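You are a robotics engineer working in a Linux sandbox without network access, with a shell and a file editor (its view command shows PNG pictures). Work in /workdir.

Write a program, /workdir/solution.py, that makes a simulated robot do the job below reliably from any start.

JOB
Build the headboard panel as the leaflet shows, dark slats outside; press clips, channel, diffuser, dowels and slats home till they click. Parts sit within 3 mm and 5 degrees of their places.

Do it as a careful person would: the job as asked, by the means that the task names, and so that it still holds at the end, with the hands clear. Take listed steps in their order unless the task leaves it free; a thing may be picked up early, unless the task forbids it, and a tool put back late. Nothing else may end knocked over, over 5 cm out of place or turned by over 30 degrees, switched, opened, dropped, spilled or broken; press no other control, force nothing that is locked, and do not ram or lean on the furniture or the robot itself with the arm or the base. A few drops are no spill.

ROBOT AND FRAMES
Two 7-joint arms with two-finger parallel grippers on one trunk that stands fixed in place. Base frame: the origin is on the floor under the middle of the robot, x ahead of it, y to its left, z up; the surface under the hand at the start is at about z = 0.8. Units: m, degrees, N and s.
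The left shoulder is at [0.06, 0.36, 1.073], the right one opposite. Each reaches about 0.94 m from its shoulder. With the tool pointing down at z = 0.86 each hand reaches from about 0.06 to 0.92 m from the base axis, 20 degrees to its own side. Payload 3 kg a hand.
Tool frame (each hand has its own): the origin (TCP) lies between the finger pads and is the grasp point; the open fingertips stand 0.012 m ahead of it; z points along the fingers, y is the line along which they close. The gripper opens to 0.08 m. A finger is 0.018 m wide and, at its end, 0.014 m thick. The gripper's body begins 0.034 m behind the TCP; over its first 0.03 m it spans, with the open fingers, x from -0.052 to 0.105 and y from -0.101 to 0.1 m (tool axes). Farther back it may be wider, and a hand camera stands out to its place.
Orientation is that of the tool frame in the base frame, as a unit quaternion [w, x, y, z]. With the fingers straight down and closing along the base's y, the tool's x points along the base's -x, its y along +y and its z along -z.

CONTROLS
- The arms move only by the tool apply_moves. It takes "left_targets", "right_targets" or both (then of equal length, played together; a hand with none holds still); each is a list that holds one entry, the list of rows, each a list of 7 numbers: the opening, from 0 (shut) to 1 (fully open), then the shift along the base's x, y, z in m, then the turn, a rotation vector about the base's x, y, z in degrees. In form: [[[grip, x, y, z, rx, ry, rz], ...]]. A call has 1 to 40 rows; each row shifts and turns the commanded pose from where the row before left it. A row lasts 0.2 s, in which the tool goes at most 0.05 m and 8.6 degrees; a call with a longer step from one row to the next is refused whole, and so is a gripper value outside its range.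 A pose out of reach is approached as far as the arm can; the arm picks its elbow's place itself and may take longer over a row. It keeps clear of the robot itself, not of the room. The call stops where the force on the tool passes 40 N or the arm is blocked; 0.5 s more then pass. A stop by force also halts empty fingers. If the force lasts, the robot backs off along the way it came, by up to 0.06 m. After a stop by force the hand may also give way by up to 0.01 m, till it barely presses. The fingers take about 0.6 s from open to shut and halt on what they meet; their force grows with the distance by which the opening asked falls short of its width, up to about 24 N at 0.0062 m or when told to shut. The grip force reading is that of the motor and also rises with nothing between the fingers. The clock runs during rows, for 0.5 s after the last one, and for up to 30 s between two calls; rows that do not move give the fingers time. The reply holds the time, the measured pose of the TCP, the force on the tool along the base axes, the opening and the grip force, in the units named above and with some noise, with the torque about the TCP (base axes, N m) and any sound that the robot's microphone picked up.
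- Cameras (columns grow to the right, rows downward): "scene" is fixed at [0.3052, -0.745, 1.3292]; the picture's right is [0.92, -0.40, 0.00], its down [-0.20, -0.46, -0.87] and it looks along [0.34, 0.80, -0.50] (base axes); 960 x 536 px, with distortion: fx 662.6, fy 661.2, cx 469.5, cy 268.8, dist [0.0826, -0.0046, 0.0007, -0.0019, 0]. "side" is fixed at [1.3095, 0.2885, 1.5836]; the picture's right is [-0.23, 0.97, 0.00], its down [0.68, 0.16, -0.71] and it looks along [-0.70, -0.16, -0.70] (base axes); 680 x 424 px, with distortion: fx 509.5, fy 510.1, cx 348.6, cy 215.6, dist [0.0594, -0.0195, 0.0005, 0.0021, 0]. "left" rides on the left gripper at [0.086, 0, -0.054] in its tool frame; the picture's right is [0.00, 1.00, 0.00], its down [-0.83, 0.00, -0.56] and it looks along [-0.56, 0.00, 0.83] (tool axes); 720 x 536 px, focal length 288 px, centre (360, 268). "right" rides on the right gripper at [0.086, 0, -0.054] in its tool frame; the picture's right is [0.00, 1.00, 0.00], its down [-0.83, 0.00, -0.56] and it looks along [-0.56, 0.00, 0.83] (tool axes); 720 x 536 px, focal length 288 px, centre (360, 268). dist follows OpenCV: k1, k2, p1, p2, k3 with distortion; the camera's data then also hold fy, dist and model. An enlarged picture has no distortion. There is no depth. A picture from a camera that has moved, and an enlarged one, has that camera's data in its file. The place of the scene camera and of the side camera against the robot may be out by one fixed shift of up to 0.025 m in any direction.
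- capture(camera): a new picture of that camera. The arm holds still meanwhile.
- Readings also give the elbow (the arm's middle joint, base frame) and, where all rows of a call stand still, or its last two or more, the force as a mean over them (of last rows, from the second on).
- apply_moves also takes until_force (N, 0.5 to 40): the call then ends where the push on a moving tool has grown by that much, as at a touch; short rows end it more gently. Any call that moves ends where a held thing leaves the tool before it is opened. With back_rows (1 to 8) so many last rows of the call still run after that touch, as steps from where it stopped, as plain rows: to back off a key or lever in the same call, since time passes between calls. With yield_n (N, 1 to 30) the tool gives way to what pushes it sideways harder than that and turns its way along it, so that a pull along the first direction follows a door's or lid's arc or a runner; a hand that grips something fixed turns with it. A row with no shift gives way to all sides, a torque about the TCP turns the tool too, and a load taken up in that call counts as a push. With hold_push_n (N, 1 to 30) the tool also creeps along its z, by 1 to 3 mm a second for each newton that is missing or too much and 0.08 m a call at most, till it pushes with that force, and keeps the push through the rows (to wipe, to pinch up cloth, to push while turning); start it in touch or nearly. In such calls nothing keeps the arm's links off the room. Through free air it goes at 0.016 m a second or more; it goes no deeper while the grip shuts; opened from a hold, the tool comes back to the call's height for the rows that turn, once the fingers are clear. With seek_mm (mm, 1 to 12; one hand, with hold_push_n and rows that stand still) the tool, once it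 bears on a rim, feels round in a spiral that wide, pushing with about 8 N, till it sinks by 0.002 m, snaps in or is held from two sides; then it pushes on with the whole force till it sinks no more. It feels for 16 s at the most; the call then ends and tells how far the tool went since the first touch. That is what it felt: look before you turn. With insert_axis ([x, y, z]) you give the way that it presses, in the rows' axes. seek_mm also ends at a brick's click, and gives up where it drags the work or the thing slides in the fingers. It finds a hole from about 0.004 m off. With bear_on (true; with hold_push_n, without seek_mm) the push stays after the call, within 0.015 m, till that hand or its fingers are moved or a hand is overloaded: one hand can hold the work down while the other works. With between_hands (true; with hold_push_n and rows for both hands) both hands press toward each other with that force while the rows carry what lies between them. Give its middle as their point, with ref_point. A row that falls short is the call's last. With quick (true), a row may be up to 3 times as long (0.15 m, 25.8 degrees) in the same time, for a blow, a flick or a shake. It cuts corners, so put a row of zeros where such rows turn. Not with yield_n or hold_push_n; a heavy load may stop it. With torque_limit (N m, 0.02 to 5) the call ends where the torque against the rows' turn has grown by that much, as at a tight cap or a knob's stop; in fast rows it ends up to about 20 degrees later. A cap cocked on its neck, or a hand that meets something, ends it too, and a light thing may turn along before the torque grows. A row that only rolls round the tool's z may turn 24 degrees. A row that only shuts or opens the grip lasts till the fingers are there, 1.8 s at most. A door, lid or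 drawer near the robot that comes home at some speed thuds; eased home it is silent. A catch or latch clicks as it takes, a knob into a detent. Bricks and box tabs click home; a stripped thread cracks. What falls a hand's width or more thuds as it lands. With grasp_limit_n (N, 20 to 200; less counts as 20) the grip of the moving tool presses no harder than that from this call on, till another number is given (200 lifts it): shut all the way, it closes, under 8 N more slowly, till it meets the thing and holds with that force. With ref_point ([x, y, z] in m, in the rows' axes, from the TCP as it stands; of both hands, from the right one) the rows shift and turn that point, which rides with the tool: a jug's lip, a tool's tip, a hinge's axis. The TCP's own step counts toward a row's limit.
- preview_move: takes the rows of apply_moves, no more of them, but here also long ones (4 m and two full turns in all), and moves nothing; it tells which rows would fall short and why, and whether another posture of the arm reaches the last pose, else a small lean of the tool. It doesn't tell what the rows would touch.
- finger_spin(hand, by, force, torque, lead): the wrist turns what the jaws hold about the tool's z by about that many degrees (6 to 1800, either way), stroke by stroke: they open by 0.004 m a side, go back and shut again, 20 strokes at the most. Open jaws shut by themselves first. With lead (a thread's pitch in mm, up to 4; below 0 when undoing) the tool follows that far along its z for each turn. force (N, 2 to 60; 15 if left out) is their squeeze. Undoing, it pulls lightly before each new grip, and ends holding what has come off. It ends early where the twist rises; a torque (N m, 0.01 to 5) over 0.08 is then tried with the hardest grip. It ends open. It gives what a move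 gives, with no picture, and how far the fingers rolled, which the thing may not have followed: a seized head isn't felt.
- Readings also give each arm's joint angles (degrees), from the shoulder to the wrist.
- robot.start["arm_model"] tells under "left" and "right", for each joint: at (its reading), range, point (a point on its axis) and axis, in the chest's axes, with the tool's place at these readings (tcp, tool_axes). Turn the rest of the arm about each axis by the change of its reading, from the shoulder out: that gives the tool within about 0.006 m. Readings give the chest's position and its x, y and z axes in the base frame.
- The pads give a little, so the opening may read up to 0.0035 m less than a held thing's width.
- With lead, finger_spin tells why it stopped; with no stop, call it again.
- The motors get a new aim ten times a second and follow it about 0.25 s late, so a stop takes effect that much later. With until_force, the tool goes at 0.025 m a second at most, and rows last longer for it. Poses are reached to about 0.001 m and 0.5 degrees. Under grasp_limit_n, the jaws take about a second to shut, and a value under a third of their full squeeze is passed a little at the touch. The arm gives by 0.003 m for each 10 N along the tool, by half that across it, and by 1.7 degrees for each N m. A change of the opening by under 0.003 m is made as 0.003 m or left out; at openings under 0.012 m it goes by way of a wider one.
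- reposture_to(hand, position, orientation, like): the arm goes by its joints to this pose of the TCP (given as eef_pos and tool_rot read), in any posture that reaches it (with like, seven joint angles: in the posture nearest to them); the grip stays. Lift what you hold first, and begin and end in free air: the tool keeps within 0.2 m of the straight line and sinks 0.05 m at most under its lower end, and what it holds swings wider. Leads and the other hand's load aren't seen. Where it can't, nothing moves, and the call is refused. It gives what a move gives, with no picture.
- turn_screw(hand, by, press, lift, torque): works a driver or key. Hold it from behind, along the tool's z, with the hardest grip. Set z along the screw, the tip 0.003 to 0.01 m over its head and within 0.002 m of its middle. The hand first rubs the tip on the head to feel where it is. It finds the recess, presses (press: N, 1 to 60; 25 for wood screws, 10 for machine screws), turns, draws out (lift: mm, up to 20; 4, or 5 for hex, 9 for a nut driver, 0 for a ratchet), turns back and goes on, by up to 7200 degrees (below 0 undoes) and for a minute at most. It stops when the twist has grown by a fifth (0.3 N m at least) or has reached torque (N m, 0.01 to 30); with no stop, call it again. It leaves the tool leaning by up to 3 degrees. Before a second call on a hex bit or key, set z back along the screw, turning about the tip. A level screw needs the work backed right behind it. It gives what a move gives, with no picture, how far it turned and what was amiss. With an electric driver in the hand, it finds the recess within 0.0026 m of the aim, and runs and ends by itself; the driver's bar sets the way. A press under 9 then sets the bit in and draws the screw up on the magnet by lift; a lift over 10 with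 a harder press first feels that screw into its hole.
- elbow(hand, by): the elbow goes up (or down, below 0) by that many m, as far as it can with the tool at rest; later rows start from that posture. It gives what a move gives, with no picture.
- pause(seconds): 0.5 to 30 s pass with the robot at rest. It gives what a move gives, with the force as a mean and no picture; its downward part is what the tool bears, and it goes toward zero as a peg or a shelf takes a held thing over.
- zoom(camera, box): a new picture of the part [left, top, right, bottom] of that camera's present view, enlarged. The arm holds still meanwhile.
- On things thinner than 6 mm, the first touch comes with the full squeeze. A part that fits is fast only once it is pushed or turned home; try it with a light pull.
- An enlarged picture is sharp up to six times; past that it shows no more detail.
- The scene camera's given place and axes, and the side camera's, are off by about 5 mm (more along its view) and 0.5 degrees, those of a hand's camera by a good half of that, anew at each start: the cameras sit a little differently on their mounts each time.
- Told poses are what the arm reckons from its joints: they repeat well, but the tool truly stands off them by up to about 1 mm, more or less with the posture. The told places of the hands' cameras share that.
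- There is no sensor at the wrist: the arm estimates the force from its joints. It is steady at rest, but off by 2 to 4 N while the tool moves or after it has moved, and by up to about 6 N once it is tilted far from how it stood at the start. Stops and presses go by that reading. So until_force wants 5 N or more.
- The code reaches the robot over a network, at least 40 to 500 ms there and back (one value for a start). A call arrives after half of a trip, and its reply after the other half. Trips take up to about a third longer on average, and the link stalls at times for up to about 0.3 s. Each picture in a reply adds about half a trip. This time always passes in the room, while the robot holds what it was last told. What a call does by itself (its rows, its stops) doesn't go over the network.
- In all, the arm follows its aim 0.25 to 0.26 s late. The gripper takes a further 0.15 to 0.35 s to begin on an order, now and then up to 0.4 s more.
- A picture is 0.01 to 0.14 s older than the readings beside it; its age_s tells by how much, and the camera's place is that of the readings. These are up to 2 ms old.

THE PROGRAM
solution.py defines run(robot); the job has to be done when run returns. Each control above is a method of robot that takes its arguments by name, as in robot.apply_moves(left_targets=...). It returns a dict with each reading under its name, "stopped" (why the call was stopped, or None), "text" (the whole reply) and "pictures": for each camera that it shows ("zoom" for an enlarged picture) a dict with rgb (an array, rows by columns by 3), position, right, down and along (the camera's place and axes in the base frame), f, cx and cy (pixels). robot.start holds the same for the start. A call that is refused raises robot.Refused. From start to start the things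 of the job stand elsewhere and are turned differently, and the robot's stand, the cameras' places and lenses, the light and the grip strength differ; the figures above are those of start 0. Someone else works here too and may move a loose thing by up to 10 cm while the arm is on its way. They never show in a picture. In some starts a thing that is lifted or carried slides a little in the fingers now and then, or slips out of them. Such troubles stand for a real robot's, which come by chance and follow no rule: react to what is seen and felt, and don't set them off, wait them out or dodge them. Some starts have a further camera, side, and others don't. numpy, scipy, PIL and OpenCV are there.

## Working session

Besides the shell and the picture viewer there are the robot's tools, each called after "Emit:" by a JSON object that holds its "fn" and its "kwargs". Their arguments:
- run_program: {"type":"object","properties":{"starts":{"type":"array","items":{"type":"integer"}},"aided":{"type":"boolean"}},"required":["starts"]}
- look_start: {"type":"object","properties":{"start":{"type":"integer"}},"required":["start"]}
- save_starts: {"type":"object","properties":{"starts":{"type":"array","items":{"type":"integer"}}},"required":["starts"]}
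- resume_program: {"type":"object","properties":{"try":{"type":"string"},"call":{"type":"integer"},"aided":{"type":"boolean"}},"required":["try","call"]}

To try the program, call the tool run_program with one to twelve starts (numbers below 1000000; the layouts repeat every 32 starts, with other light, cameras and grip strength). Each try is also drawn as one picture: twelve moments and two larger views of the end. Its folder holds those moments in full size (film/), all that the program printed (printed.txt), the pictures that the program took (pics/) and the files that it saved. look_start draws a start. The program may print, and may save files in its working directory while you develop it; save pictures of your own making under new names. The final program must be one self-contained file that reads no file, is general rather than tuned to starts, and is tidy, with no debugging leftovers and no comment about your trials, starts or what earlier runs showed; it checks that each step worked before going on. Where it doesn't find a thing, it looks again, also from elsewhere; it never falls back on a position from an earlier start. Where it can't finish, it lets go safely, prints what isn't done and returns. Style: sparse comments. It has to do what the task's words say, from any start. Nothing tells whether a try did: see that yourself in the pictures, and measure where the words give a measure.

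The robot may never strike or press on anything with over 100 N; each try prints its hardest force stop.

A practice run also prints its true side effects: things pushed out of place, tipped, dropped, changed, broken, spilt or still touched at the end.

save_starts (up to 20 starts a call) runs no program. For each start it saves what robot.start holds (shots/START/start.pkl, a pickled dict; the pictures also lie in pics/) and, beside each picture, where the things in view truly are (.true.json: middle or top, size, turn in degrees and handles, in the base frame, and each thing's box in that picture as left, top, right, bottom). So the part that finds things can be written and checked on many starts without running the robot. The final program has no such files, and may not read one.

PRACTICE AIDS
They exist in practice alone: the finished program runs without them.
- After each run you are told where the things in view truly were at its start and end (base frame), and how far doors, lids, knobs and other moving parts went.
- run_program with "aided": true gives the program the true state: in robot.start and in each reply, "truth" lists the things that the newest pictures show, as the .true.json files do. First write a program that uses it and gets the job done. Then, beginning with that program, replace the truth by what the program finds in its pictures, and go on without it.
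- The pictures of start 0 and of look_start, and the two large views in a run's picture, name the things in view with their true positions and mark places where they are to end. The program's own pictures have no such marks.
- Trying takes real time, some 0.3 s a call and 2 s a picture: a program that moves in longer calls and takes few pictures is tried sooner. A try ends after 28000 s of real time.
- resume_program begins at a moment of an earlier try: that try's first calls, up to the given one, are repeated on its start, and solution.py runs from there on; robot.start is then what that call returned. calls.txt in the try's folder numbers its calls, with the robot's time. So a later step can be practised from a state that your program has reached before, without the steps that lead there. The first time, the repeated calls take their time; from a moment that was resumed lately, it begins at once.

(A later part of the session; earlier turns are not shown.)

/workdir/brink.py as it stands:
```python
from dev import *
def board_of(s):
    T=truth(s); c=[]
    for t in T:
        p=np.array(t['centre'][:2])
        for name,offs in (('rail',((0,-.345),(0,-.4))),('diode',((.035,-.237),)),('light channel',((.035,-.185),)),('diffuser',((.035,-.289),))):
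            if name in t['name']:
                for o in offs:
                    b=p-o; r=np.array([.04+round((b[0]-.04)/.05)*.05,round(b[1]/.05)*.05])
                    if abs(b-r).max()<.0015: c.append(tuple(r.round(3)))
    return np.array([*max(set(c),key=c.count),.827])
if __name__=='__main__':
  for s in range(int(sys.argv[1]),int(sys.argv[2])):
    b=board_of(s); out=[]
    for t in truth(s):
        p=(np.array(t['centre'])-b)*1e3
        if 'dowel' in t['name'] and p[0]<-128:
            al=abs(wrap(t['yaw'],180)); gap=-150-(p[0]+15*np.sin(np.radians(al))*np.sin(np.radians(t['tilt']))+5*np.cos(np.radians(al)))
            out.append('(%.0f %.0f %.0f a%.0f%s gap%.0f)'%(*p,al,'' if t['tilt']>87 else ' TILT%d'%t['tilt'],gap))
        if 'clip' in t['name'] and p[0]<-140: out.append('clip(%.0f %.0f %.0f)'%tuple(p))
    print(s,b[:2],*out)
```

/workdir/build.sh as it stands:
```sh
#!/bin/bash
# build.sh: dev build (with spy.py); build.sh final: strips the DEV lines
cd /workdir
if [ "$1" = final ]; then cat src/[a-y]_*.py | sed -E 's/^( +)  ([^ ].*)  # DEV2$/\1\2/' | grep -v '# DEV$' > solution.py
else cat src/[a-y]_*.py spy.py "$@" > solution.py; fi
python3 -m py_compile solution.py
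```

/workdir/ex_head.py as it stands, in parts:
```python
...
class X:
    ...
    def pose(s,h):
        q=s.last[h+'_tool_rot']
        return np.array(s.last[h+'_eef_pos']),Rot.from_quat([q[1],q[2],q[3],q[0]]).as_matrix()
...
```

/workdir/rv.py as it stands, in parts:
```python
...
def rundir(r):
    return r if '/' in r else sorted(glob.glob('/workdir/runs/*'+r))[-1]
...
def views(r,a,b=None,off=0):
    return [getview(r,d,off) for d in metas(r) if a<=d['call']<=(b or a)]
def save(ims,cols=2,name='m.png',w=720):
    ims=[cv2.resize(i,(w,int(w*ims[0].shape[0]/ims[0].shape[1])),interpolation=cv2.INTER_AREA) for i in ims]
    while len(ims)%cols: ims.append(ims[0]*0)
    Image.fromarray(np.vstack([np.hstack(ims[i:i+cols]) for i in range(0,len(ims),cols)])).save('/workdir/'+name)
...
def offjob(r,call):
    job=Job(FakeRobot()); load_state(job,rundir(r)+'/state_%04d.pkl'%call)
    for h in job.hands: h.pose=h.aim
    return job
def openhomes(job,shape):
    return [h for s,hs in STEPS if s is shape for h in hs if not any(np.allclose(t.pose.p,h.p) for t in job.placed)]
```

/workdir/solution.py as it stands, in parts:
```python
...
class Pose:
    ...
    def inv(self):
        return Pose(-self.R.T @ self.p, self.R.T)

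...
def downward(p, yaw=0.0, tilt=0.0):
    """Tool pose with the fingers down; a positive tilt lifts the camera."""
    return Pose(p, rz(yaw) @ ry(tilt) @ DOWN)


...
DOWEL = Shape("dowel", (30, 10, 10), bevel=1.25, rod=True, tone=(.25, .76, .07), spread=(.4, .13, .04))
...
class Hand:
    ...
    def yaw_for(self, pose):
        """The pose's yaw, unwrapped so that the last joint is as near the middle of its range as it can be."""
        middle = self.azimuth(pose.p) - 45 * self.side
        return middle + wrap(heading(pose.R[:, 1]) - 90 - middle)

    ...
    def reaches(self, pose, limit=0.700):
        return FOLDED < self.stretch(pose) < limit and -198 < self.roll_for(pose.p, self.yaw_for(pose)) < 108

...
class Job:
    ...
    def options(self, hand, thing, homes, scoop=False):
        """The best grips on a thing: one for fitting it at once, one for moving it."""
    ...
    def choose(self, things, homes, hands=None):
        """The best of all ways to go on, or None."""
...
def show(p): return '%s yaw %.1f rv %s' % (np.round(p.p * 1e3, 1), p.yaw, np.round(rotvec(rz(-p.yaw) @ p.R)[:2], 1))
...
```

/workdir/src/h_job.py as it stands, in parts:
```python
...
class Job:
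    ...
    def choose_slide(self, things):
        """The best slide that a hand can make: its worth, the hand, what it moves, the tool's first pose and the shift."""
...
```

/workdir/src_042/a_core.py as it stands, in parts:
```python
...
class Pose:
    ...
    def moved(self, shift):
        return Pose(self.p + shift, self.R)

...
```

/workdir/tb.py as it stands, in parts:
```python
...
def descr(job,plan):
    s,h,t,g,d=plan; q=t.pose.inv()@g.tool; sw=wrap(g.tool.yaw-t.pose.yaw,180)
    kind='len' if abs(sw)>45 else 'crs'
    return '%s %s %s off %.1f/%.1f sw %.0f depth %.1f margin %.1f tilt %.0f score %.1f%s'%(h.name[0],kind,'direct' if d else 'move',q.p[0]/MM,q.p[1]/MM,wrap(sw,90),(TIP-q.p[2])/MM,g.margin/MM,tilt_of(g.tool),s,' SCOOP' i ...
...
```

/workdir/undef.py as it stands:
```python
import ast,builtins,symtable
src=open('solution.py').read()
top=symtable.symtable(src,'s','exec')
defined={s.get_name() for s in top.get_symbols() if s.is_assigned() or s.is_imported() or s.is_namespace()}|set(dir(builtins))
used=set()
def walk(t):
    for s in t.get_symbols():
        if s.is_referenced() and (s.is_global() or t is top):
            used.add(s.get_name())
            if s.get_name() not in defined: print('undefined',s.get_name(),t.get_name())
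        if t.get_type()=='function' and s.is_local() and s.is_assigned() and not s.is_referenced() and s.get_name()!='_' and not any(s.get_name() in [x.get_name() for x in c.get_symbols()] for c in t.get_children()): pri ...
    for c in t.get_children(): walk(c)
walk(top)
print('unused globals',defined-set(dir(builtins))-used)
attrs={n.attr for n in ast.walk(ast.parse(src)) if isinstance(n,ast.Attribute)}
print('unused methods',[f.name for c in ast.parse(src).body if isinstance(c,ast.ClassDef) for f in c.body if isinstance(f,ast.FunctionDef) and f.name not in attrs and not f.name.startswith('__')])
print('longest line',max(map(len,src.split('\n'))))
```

```bash
cd /workdir; python3 - <<'EOF'
from rv import *
for r in ('042_start25','042_start31'):
    c=max(int(f[-8:-4]) for f in glob.glob(rundir(r)+'/state_*.pkl'))
    job=offjob(r,c); ts=[t for t in job.loose if t.shape.rod]
    p=job.choose(ts,openhomes(job,DOWEL)); print(r,c,p[0],p[1].name,show(job.board.inv()@p[2].pose),p[4])
    for t in ts: print('  ',show(job.board.inv()@t.pose),[(round(o[0],1),o[1].name[0],o[4]) for h in job.hands for o in job.options(h,t,openhomes(job,DOWEL))])
h=job.hands[0]
for hh in job.hands:
  for yaw in range(-180,181,45): print(hh.name[0],yaw,round(hh.yaw_for(downward([.55,0,.9],yaw))),hh.reaches(downward([.55,0,.9],yaw)),end=' | ')
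  print()
EOF
./build.sh final; python3 undef.py | grep -v 'unused local'; wc solution.py; grep -n "DEV\|log(" solution.py | grep -v np.log; awk 'length>140' solution.py | wc -l
```

```text
042_start25 503 11.571296779172075 left [-176.8  265.5  -22. ] yaw 85.8 rv [ 0. -0.] True
   [-85.8 193.2 -13. ] yaw 124.0 rv [-0. -0.] []
   [-176.8  265.5  -22. ] yaw 85.8 rv [ 0. -0.] [(np.float64(4.4), 'r', False), (np.float64(9.4), 'r', True), (np.float64(6.7), 'l', False), (np.float64(11.6), 'l', True)]
   [-148.1  396.4  -13.7] yaw 140.2 rv [0.  0.1] [(np.float64(6.4), 'l', False), (np.float64(11.4), 'l', True)]
   [-167.3  -49.8  -22. ] yaw 41.5 rv [-0.  0.] [(np.float64(5.2), 'r', False), (np.float64(5.1), 'l', False)]
   [-87.7 226.4 -13. ] yaw 138.1 rv [-0. -0.] []
042_start31 478 11.995243652186357 left [-62.8 378.4 -13. ] yaw 1.0 rv [0. 0.] True
   [-126.6  487.8  -22. ] yaw 124.6 rv [-0.  0.] [(np.float64(6.7), 'l', False), (np.float64(11.7), 'l', True)]
   [-84.1 315.9 -13. ] yaw 121.6 rv [-0.  0.] [(np.float64(3.6), 'l', False)]
   [-62.8 378.4 -13. ] yaw 1.0 rv [0. 0.] [(np.float64(7.0), 'l', False), (np.float64(12.0), 'l', True)]
   [-160.4  396.1  -22. ] yaw 105.2 rv [-0. -0.] [(np.float64(3.7), 'l', False)]
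   [-89.2 239.  -13. ] yaw 64.6 rv [-0. -0.] [(np.float64(-1.7), 'r', False), (np.float64(0.2), 'l', False)]
   [-90.9 188.7 -13. ] yaw 77.8 rv [-0.  0.] [(np.float64(1.7), 'r', False), (np.float64(2.9), 'l', False)]
   [-140.5  421.7  -13. ] yaw 36.5 rv [-0. -0.] [(np.float64(6.3), 'l', False), (np.float64(11.3), 'l', True)]
   [-114.9  194.6   -3.8] yaw -49.2 rv [-98.5  45.1] [(np.float64(8.7), 'r', False), (np.float64(13.7), 'r', True), (np.float64(9.9), 'l', False), (np.float64(14.9), 'l', True)]
r -180 180 True | r -135 225 True | r -90 -90 False | r -45 -45 True | r 0 0 True | r 45 45 True | r 90 90 True | r 135 135 True | r 180 180 True | 
l -180 -180 True | l -135 -135 True | l -90 -90 True | l -45 -45 True | l 0 0 True | l 45 45 True | l 90 90 False | l 135 -225 True | l 180 -180 True | 
undefined self top
unused globals {'_', 'run'}
unused methods []
longest line 144
  1951  13458 101683 solution.py
1
```

```bash
cd /workdir; cat > t25.py <<'EOF'
from rv import *
from tb import descr
import time
r='042_start25'; job=offjob(r,503)
job.loose=[t for t in job.loose if not t.shape.rod or (job.board.inv()@t.pose.p)[0]>-.1]
for t in job.loose: print(t.shape.name,show(job.board.inv()@t.pose))
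homes=openhomes(job,DOWEL)
for k in range(4):
    ts=[t for t in job.loose if t.shape.rod]
    if not ts: break
    t0=time.time(); p=job.choose(ts,homes)
    if p: print(show(job.board.inv()@p[2].pose),descr(job,p),'opening',p[3].opening); job.loose.remove(p[2])
    else:
        w,h,m,tool,shift=job.choose_slide(ts); print('slide',w,h and h.name,m and m.shape.name,m and show(job.board.inv()@m.pose),shift)
        m.pose=m.pose.moved(shift)
    print(time.time()-t0)
EOF
python3 t25.py; python3 - <<'EOF'
from rv import *
V=views('042_start25',60,74)
v=[v for v in V if v.d['hand']=='left'][3]
save([cv2.resize(v.rgb,None,fx=2,fy=2,interpolation=cv2.INTER_CUBIC)],1,w=1200)
EOF
```

```text
rack [-115.   280.1  -13.1] yaw 89.9 rv [ 0. -0.]
pale slat [ 35.1 255.1  -9.1] yaw 0.0 rv [0. 0.]
pale slat [ 66.  417.2  -9. ] yaw 17.7 rv [-0.  0.]
dark slat [ 35.1 190.1  -9.1] yaw 0.1 rv [-0. -0.]
dark slat [116.  319.3  -9. ] yaw 2.1 rv [ 0. -0.]
dowel [-85.8 193.2 -13. ] yaw 124.0 rv [-0. -0.]
dowel [-87.7 226.4 -13. ] yaw 138.1 rv [-0. -0.]
slide 1.911916818151514 left dowel [-85.8 193.2 -13. ] yaw 124.0 rv [-0. -0.] [ 0.01 -0.02  0.  ]
31.04962992668152
[-87.7 226.4 -13. ] yaw 138.1 rv [-0. -0.] r crs direct off -14.0/-0.8 sw 0 depth 3.5 margin 3.2 tilt -0 score 9.0 opening 0.0185
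2.9340431690216064
[-71.8 172.5 -13. ] yaw 124.0 rv [-0. -0.] l len move off 0.0/-0.0 sw 0 depth 3.5 margin 3.9 tilt 0 score 6.6 opening 0.039999999999999994
1.6473395824432373
```

View /workdir/m.png

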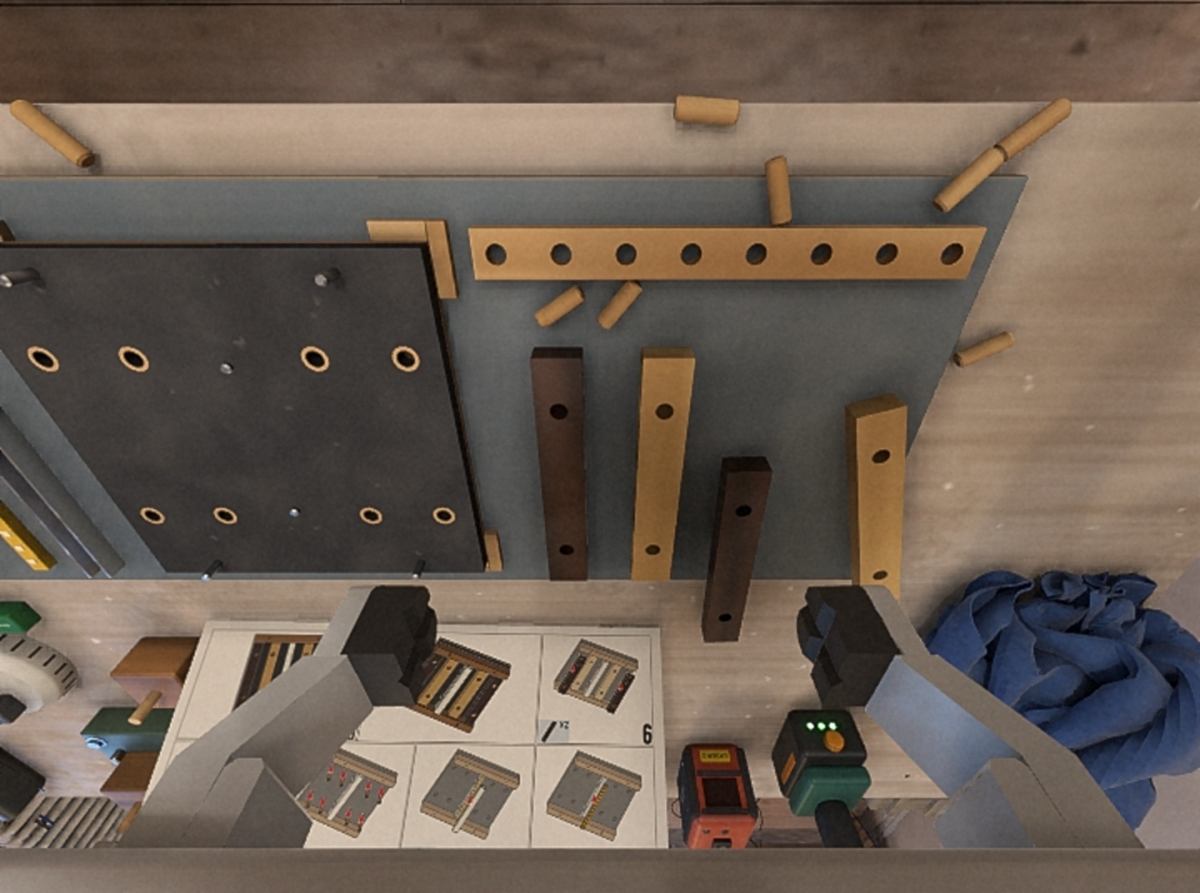

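```bash
cd /workdir; for f in $(grep -l " slide " runs/*/log.txt); do echo == $f; grep -A6 " slide " $f | grep -E "slide|slid |survey" | sed -E "s/\('(rack|rail|pale slat|dark slat|diode bar|diffuser|channel|clip)[^)]*\),? ?//g" | cut -c1-200; done | head -70; cat slides.py | head -40
```

```text
== runs/030_start166/log.txt
 555 slide right channel [ -16.3 -179.1  -11.3] yaw -0.4 rv [-180.   -0.] by [ 0.2 25.   0. ] at [  0.   -0.  -19.9]
 559    slid [ 0.6 24.4 -0.1] [ 0.3 -4.7  6.2]
 588 survey [('dowel', 103, 403, -13, 0.84), ('dowel', -166, 333, -22, 0.83), ('dowel', -152, 442, -22, 0.82), ('dowel', -80, 219, -13, 0.82), ('dowel', -147, 76, -13, 0.78), ('dowel', -87, 351, -13, 
1153 slide right diode bar [   1.6 -175.7  -14.4] yaw 1.0 rv [-0.  0.] by [21.4 12.9  0. ] at [-0.  -0.  16.4]
1158    slid [21.8 10.  -0.1] [-6.5 -4.8  9.4]
1200 survey [('dowel', 103, 404, -13, 0.87), ('dowel', -166, 333, -22, 0.86), ('dowel', -143, 123, -13, 0.82), ('dowel', -80, 220, -13, 0.82), ('dowel', -87, 352, -13, 0.81), ('dowel', -79, 463, -22, 
1338 slide right diode bar [   0.2 -176.9  -14.6] yaw -0.2 rv [-0.  0.] by [ 0.1 25.   0. ] at [-0.  -0.  16.4]
1347    slid [-0.2 24.   0. ] [-0.8 -4.5  6.5]
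1388 survey [('dowel', -166, 333, -22, 0.88), ('dowel', 103, 404, -13, 0.88), ('dowel', -86, 352, -13, 0.84), ('dowel', -79, 463, -22, 0.83), ('dowel', -80, 219, -13, 0.82), ('dowel', -143, 123, -13, 
== runs/031_start196/log.txt
 766 slide right dowel [-164.7  -15.7  -22. ] yaw 124.4 rv [0. 0.] by [-1.2 15.   0. ] at [-0.   0.  17.4]
 773    slid [-0.6  9.2  0.1] [-0.3  1.6  0.4]
 802 survey [('dowel', -164, -13, -22, 0.79)]
 811 slide right dowel [-164.2  -13.6  -22. ] yaw 124.7 rv [-0. -0.] by [  1.2 -14.9   0. ] at [ 0.   3.  17.4]
 818    slid [  1.3 -15.    0.1] [-0.7  4.2  8.1]
 847 survey [('dowel', -164, -16, -22, 0.79)]
 856 slide right dowel [-164.7  -16.6  -22. ] yaw 124.8 rv [-0. -0.] by [-1.3 14.9  0. ] at [ 0.  -0.  17.4]
 863    slid [1.  6.2 0.4] [0.  0.8 0. ]
 893 survey [('dowel', -164, -15, -22, 0.74)]
 897 slide right dowel [-163.6  -14.9  -22. ] yaw 125.0 rv [ 0. -0.] by [  1.3 -14.9   0. ] at [ 0.   3.  17.4]
 903    slid [  2.4 -12.5   0. ] [-2.1  5.3  8. ]
 932 survey [('dowel', -164, -17, -22, 0.8)]
 941 slide right dowel [-164.6  -17.1  -22. ] yaw 125.0 rv [-0. -0.] by [-2.2 24.9  0. ] at [ 0.   3.  17.4]
 948    slid [ 0.8 11.9  0.5] [-1.3  0.5  0.1]
 977 survey [('dowel', -164, -14, -22, 0.79)]
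 986 slide right dowel [-164.4  -14.5  -22. ] yaw 125.1 rv [-0. -0.] by [  1.3 -14.9   0. ] at [ 0.   3.  17.4]
 991    slid [  1.4 -13.    0.2] [-2.7  6.1  8.4]
1021 survey [('dowel', -164, -19, -22, 0.78)]
== runs/031_start205/log.txt
 707 slide left dowel [-89.5 160.9 -13.4] yaw 75.0 rv [-0.  0.] by [10.4 38.6  0. ] at [-0.  -3.  17.4]
 711    slid [ 3.5  9.8 -0.1] [1.5 3.1 1.8]
 741 survey [('dowel', -90, 163, -13, 0.77)]
 750 slide left dowel [-89.7 162.3 -13.4] yaw 75.2 rv [-0. -0.] by [14.5  3.9  0. ] at [-7.5 -3.  17.4]
 756    slid [16.1  2.4 -0.2] [-0.6 -2.8  7.6]
 786 survey [('dowel', -83, 162, -13, 0.79)]
== runs/031_start207/log.txt
 734 slide right dowel [-127.8 -111.6   -9.7] yaw 80.8 rv [-2.8 20. ] by [-46.5  37.9   0. ] at [-14.7   2.1  18.5]
 739    slid [-47.2  37.1  -2.3] [ 0.   0.1 -0.7]
 768 survey [('dowel', -128, -107, 0, 0.69)]
 772 slide right dowel [-127.7 -111.7  -10.3] yaw 82.1 rv [-2.8 17.3] by [-36.9 -47.3   0. ] at [-6.5  5.  21. ]
 778    slid [-38.6 -49.4  -2.9] [-0.2  0.4 -0.1]
 808 survey [('dowel', -128, -108, -3, 0.69)]
 812 slide right dowel [-127.  -111.5  -10.4] yaw 82.1 rv [-1.  16.8] by [-47.3  36.9   0. ] at [-13.4   5.7  18.6]
 818    slid [-48.2  37.2  -2.2] [ 0.4  0.5 -0.2]
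 848 survey [('dowel', -128, -108, -4, 0.69)]
 852 slide right dowel [-127.6 -111.5  -10.6] yaw 82.6 rv [-1.1 16.2] by [-36.5 -47.6   0. ] at [-13.2   2.6  18.5]
 861    slid [-38.6 -46.6  -2.2] [-0.2  2.8 -1.7]
 891 survey [('dowel', -128, -107, 0, 0.69)]
 895 slide right dowel [-126.9 -111.7  -10.5] yaw 82.4 rv [-1.2 16.3] by [-47.5  36.6   0. ] at [-13.2   2.6  18.5]
 899    slid [-48.2  36.4  -2. ] [ 0.  -0.6 -1.1]
 930 survey [('dowel', -129, -106, 3, 0.66)]
 980 slide left dowel [-103.6  141.8  -13.2] yaw 178.5 rv [0. 0.] by [-60.    1.6   0. ] at [-0.   6.  17.4]
 986    slid [-59.7   0.9   1.7] [ 1.4 -1.4 13.9]
1018 survey [('dowel', -144, 142, -13, 0.83)]
== runs/032_start237/log.txt
1186 slide left dowel [-88.9 160.8 -13.2] yaw 75.0 rv [-0.  0.] by [10.4 38.6  0. ] at [-0.  -3.  17.4]
1191    slid [10.1 37.8 -0.5] [-2.8 -5.1  6.3]
1221 survey [('dowel', -81, 184, -13, 0.82)]
== runs/032_start239/log.txt
 835 slide left dowel [-103.9  141.8  -13.1] yaw -1.4 rv [0. 0.] by [-60.    1.5   0. ] at [-0.   0.  17.4]
 840    slid [-12.    0.3  -0.4] [ 0.3 -2.3  2. ]
 870 survey [('dowel', -104, 141, -13, 0.8)]
 874 slide left dowel [-103.9  141.9  -13.1] yaw -1.4 rv [0. 0.] by [-60.    1.5   0. ] at [-0.  -6.  17.4]
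 879    slid [-41.2   1.5  -0.3] [-0.4 -1.1  1.4]
 909 survey [('dowel', -129, 142, -13, 0.79)]
== runs/042_start29/log.txt
 836 slide left dowel [-142.5   51.3  -13.5] yaw 6.8 rv [-0.  0.] by [5.  0.6 0. ] at [-0.  -0.  17.4]
 840    slid [ 4.1 -0.  -0.1] [-3.8 -0.6  6.6]
 870 survey [('dowel', -143, 51, -13, 0.68)]
import re,glob,sys,numpy as np
for r in sorted(glob.glob('runs/0[12]*')):
    try: L=open(r+'/log.txt').read().split('\n')
    except: continue
    for l in L:
        m=re.match(r'\s*(\d+) held (\w+) ([a-z ]+) \[(.*?)\] -> \[(.*?)\] turn \[(.*?)\] worth (.*)',l)
        if m:
            a,b,t=(np.array(m[k].split(),float) for k in (4,5,6))
            if np.linalg.norm(a-b)>2.2 or np.linalg.norm(t)>6: print(r[5:],m[1],m[3],np.round(b-a,1),t,m[7])
```

```bash
cd /workdir && wc -l solution.py src/*.py && cat build.sh && grep -n "def slides" -A45 src/g_plan.py
```

```text
  1951 solution.py
   174 src/a_core.py
   228 src/b_fit.py
   183 src/c_hand.py
   115 src/d_board.py
   294 src/e_find.py
    26 src/f_job.py
   262 src/g_plan.py
   702 src/h_job.py
  3935 total
#!/bin/bash
# build.sh: dev build (with spy.py); build.sh final: strips the DEV lines
cd /workdir
if [ "$1" = final ]; then cat src/[a-y]_*.py | sed -E 's/^( +)  ([^ ].*)  # DEV2$/\1\2/' | grep -v '# DEV$' > solution.py
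else cat src/[a-y]_*.py spy.py "$@" > solution.py; fi
python3 -m py_compile solution.py
208:def slides(thing, obstacles):
209-    """Level shifts that take the thing along a free way."""
210-    skin = thing.pose @ block(thing.shape.size, 5 * MM) + 3 * MM * UP
211-    least = min(room(skin, obstacles), MM) - MM
212-    for angle in range(0, 360, 30):
213-        way = rz(thing.pose.yaw + angle)[:, 0] * MM
214-        free = 5 * np.cumprod(room(skin + np.arange(5, 95, 5)[:, None, None] * way, obstacles) > least).sum()
215-        yield from (length * way for length in (5, 15, 25, 40, 60, 90) if length <= free)
216-
217-
218-def is_perched(shape, p):
219-    """Whether this is a dowel that hangs on the mat's front edge; p is in the board's frame."""
220-    return shape.rod and p[0] < MAT_FRONT + 2 * MM and p[2] > TABLE + 7.5 * MM
221-
222-
223-def may_roll_off(start, end):
224-    """Whether sliding a dowel so, in the board's frame, takes it toward a drop at the front."""
225-    limit = -0.1 if start[2] > 0 else MAT_FRONT + 7 * MM if start[2] > MAT else TABLE_FRONT + 9 * MM
226-    return end[0] < min(start[0], limit)
227-
228-
229-def freedom(thing, obstacles):
230-    """How easily the fingers get round the thing, from 0 to 3."""
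231-    free = leeway(np.array([g.tool @ fingers(g.span + 6 * MM) for g in all_grips(thing)]), obstacles) > 2 * MM
232-    return free.mean() + free.all(1).mean() + free.all(1).any()
233-
234-
235-def squared(shape, held):
236-    """The part's pose in the hand once the pads have centred it and turned it square."""
237-    if shape.rod:
238-        axis = held.R[:, 0]
239-        if abs(axis[1]) > 0.8:
240-            return Pose(held.p * [1, 0, 1], rz(90))
241-        sign = np.sign(axis[2] if abs(axis[2]) > 0.7 else axis[0])
242-        return Pose(held.p * [1, 0, 1], frame(unit(sign * axis * [1, 0, 1]), vec(0, 1, 0)))
243-    axis = held.R[:, abs(held.R[1]).argmax()]
244-    swing = np.cross(axis * np.sign(axis[1]), [0, 1, 0])
245-    R = turn(unit(swing) * np.degrees(np.arcsin(np.linalg.norm(swing)))) @ held.R
246-    return Pose(held.p * [1, 0, 1], R)
247-
248-
249-def ways_home(hand, shape, held, homes, obstacles):
250-    """The homes that the hand can bring the held part to, each with the part's and the tool's pose there."""
251-    turns = [rx(a) for a in range(0, 360, 45)] if shape.rod else [rz(0), rz(180)]
252-    ways = []
253-    for home, R in product(homes, turns):
```

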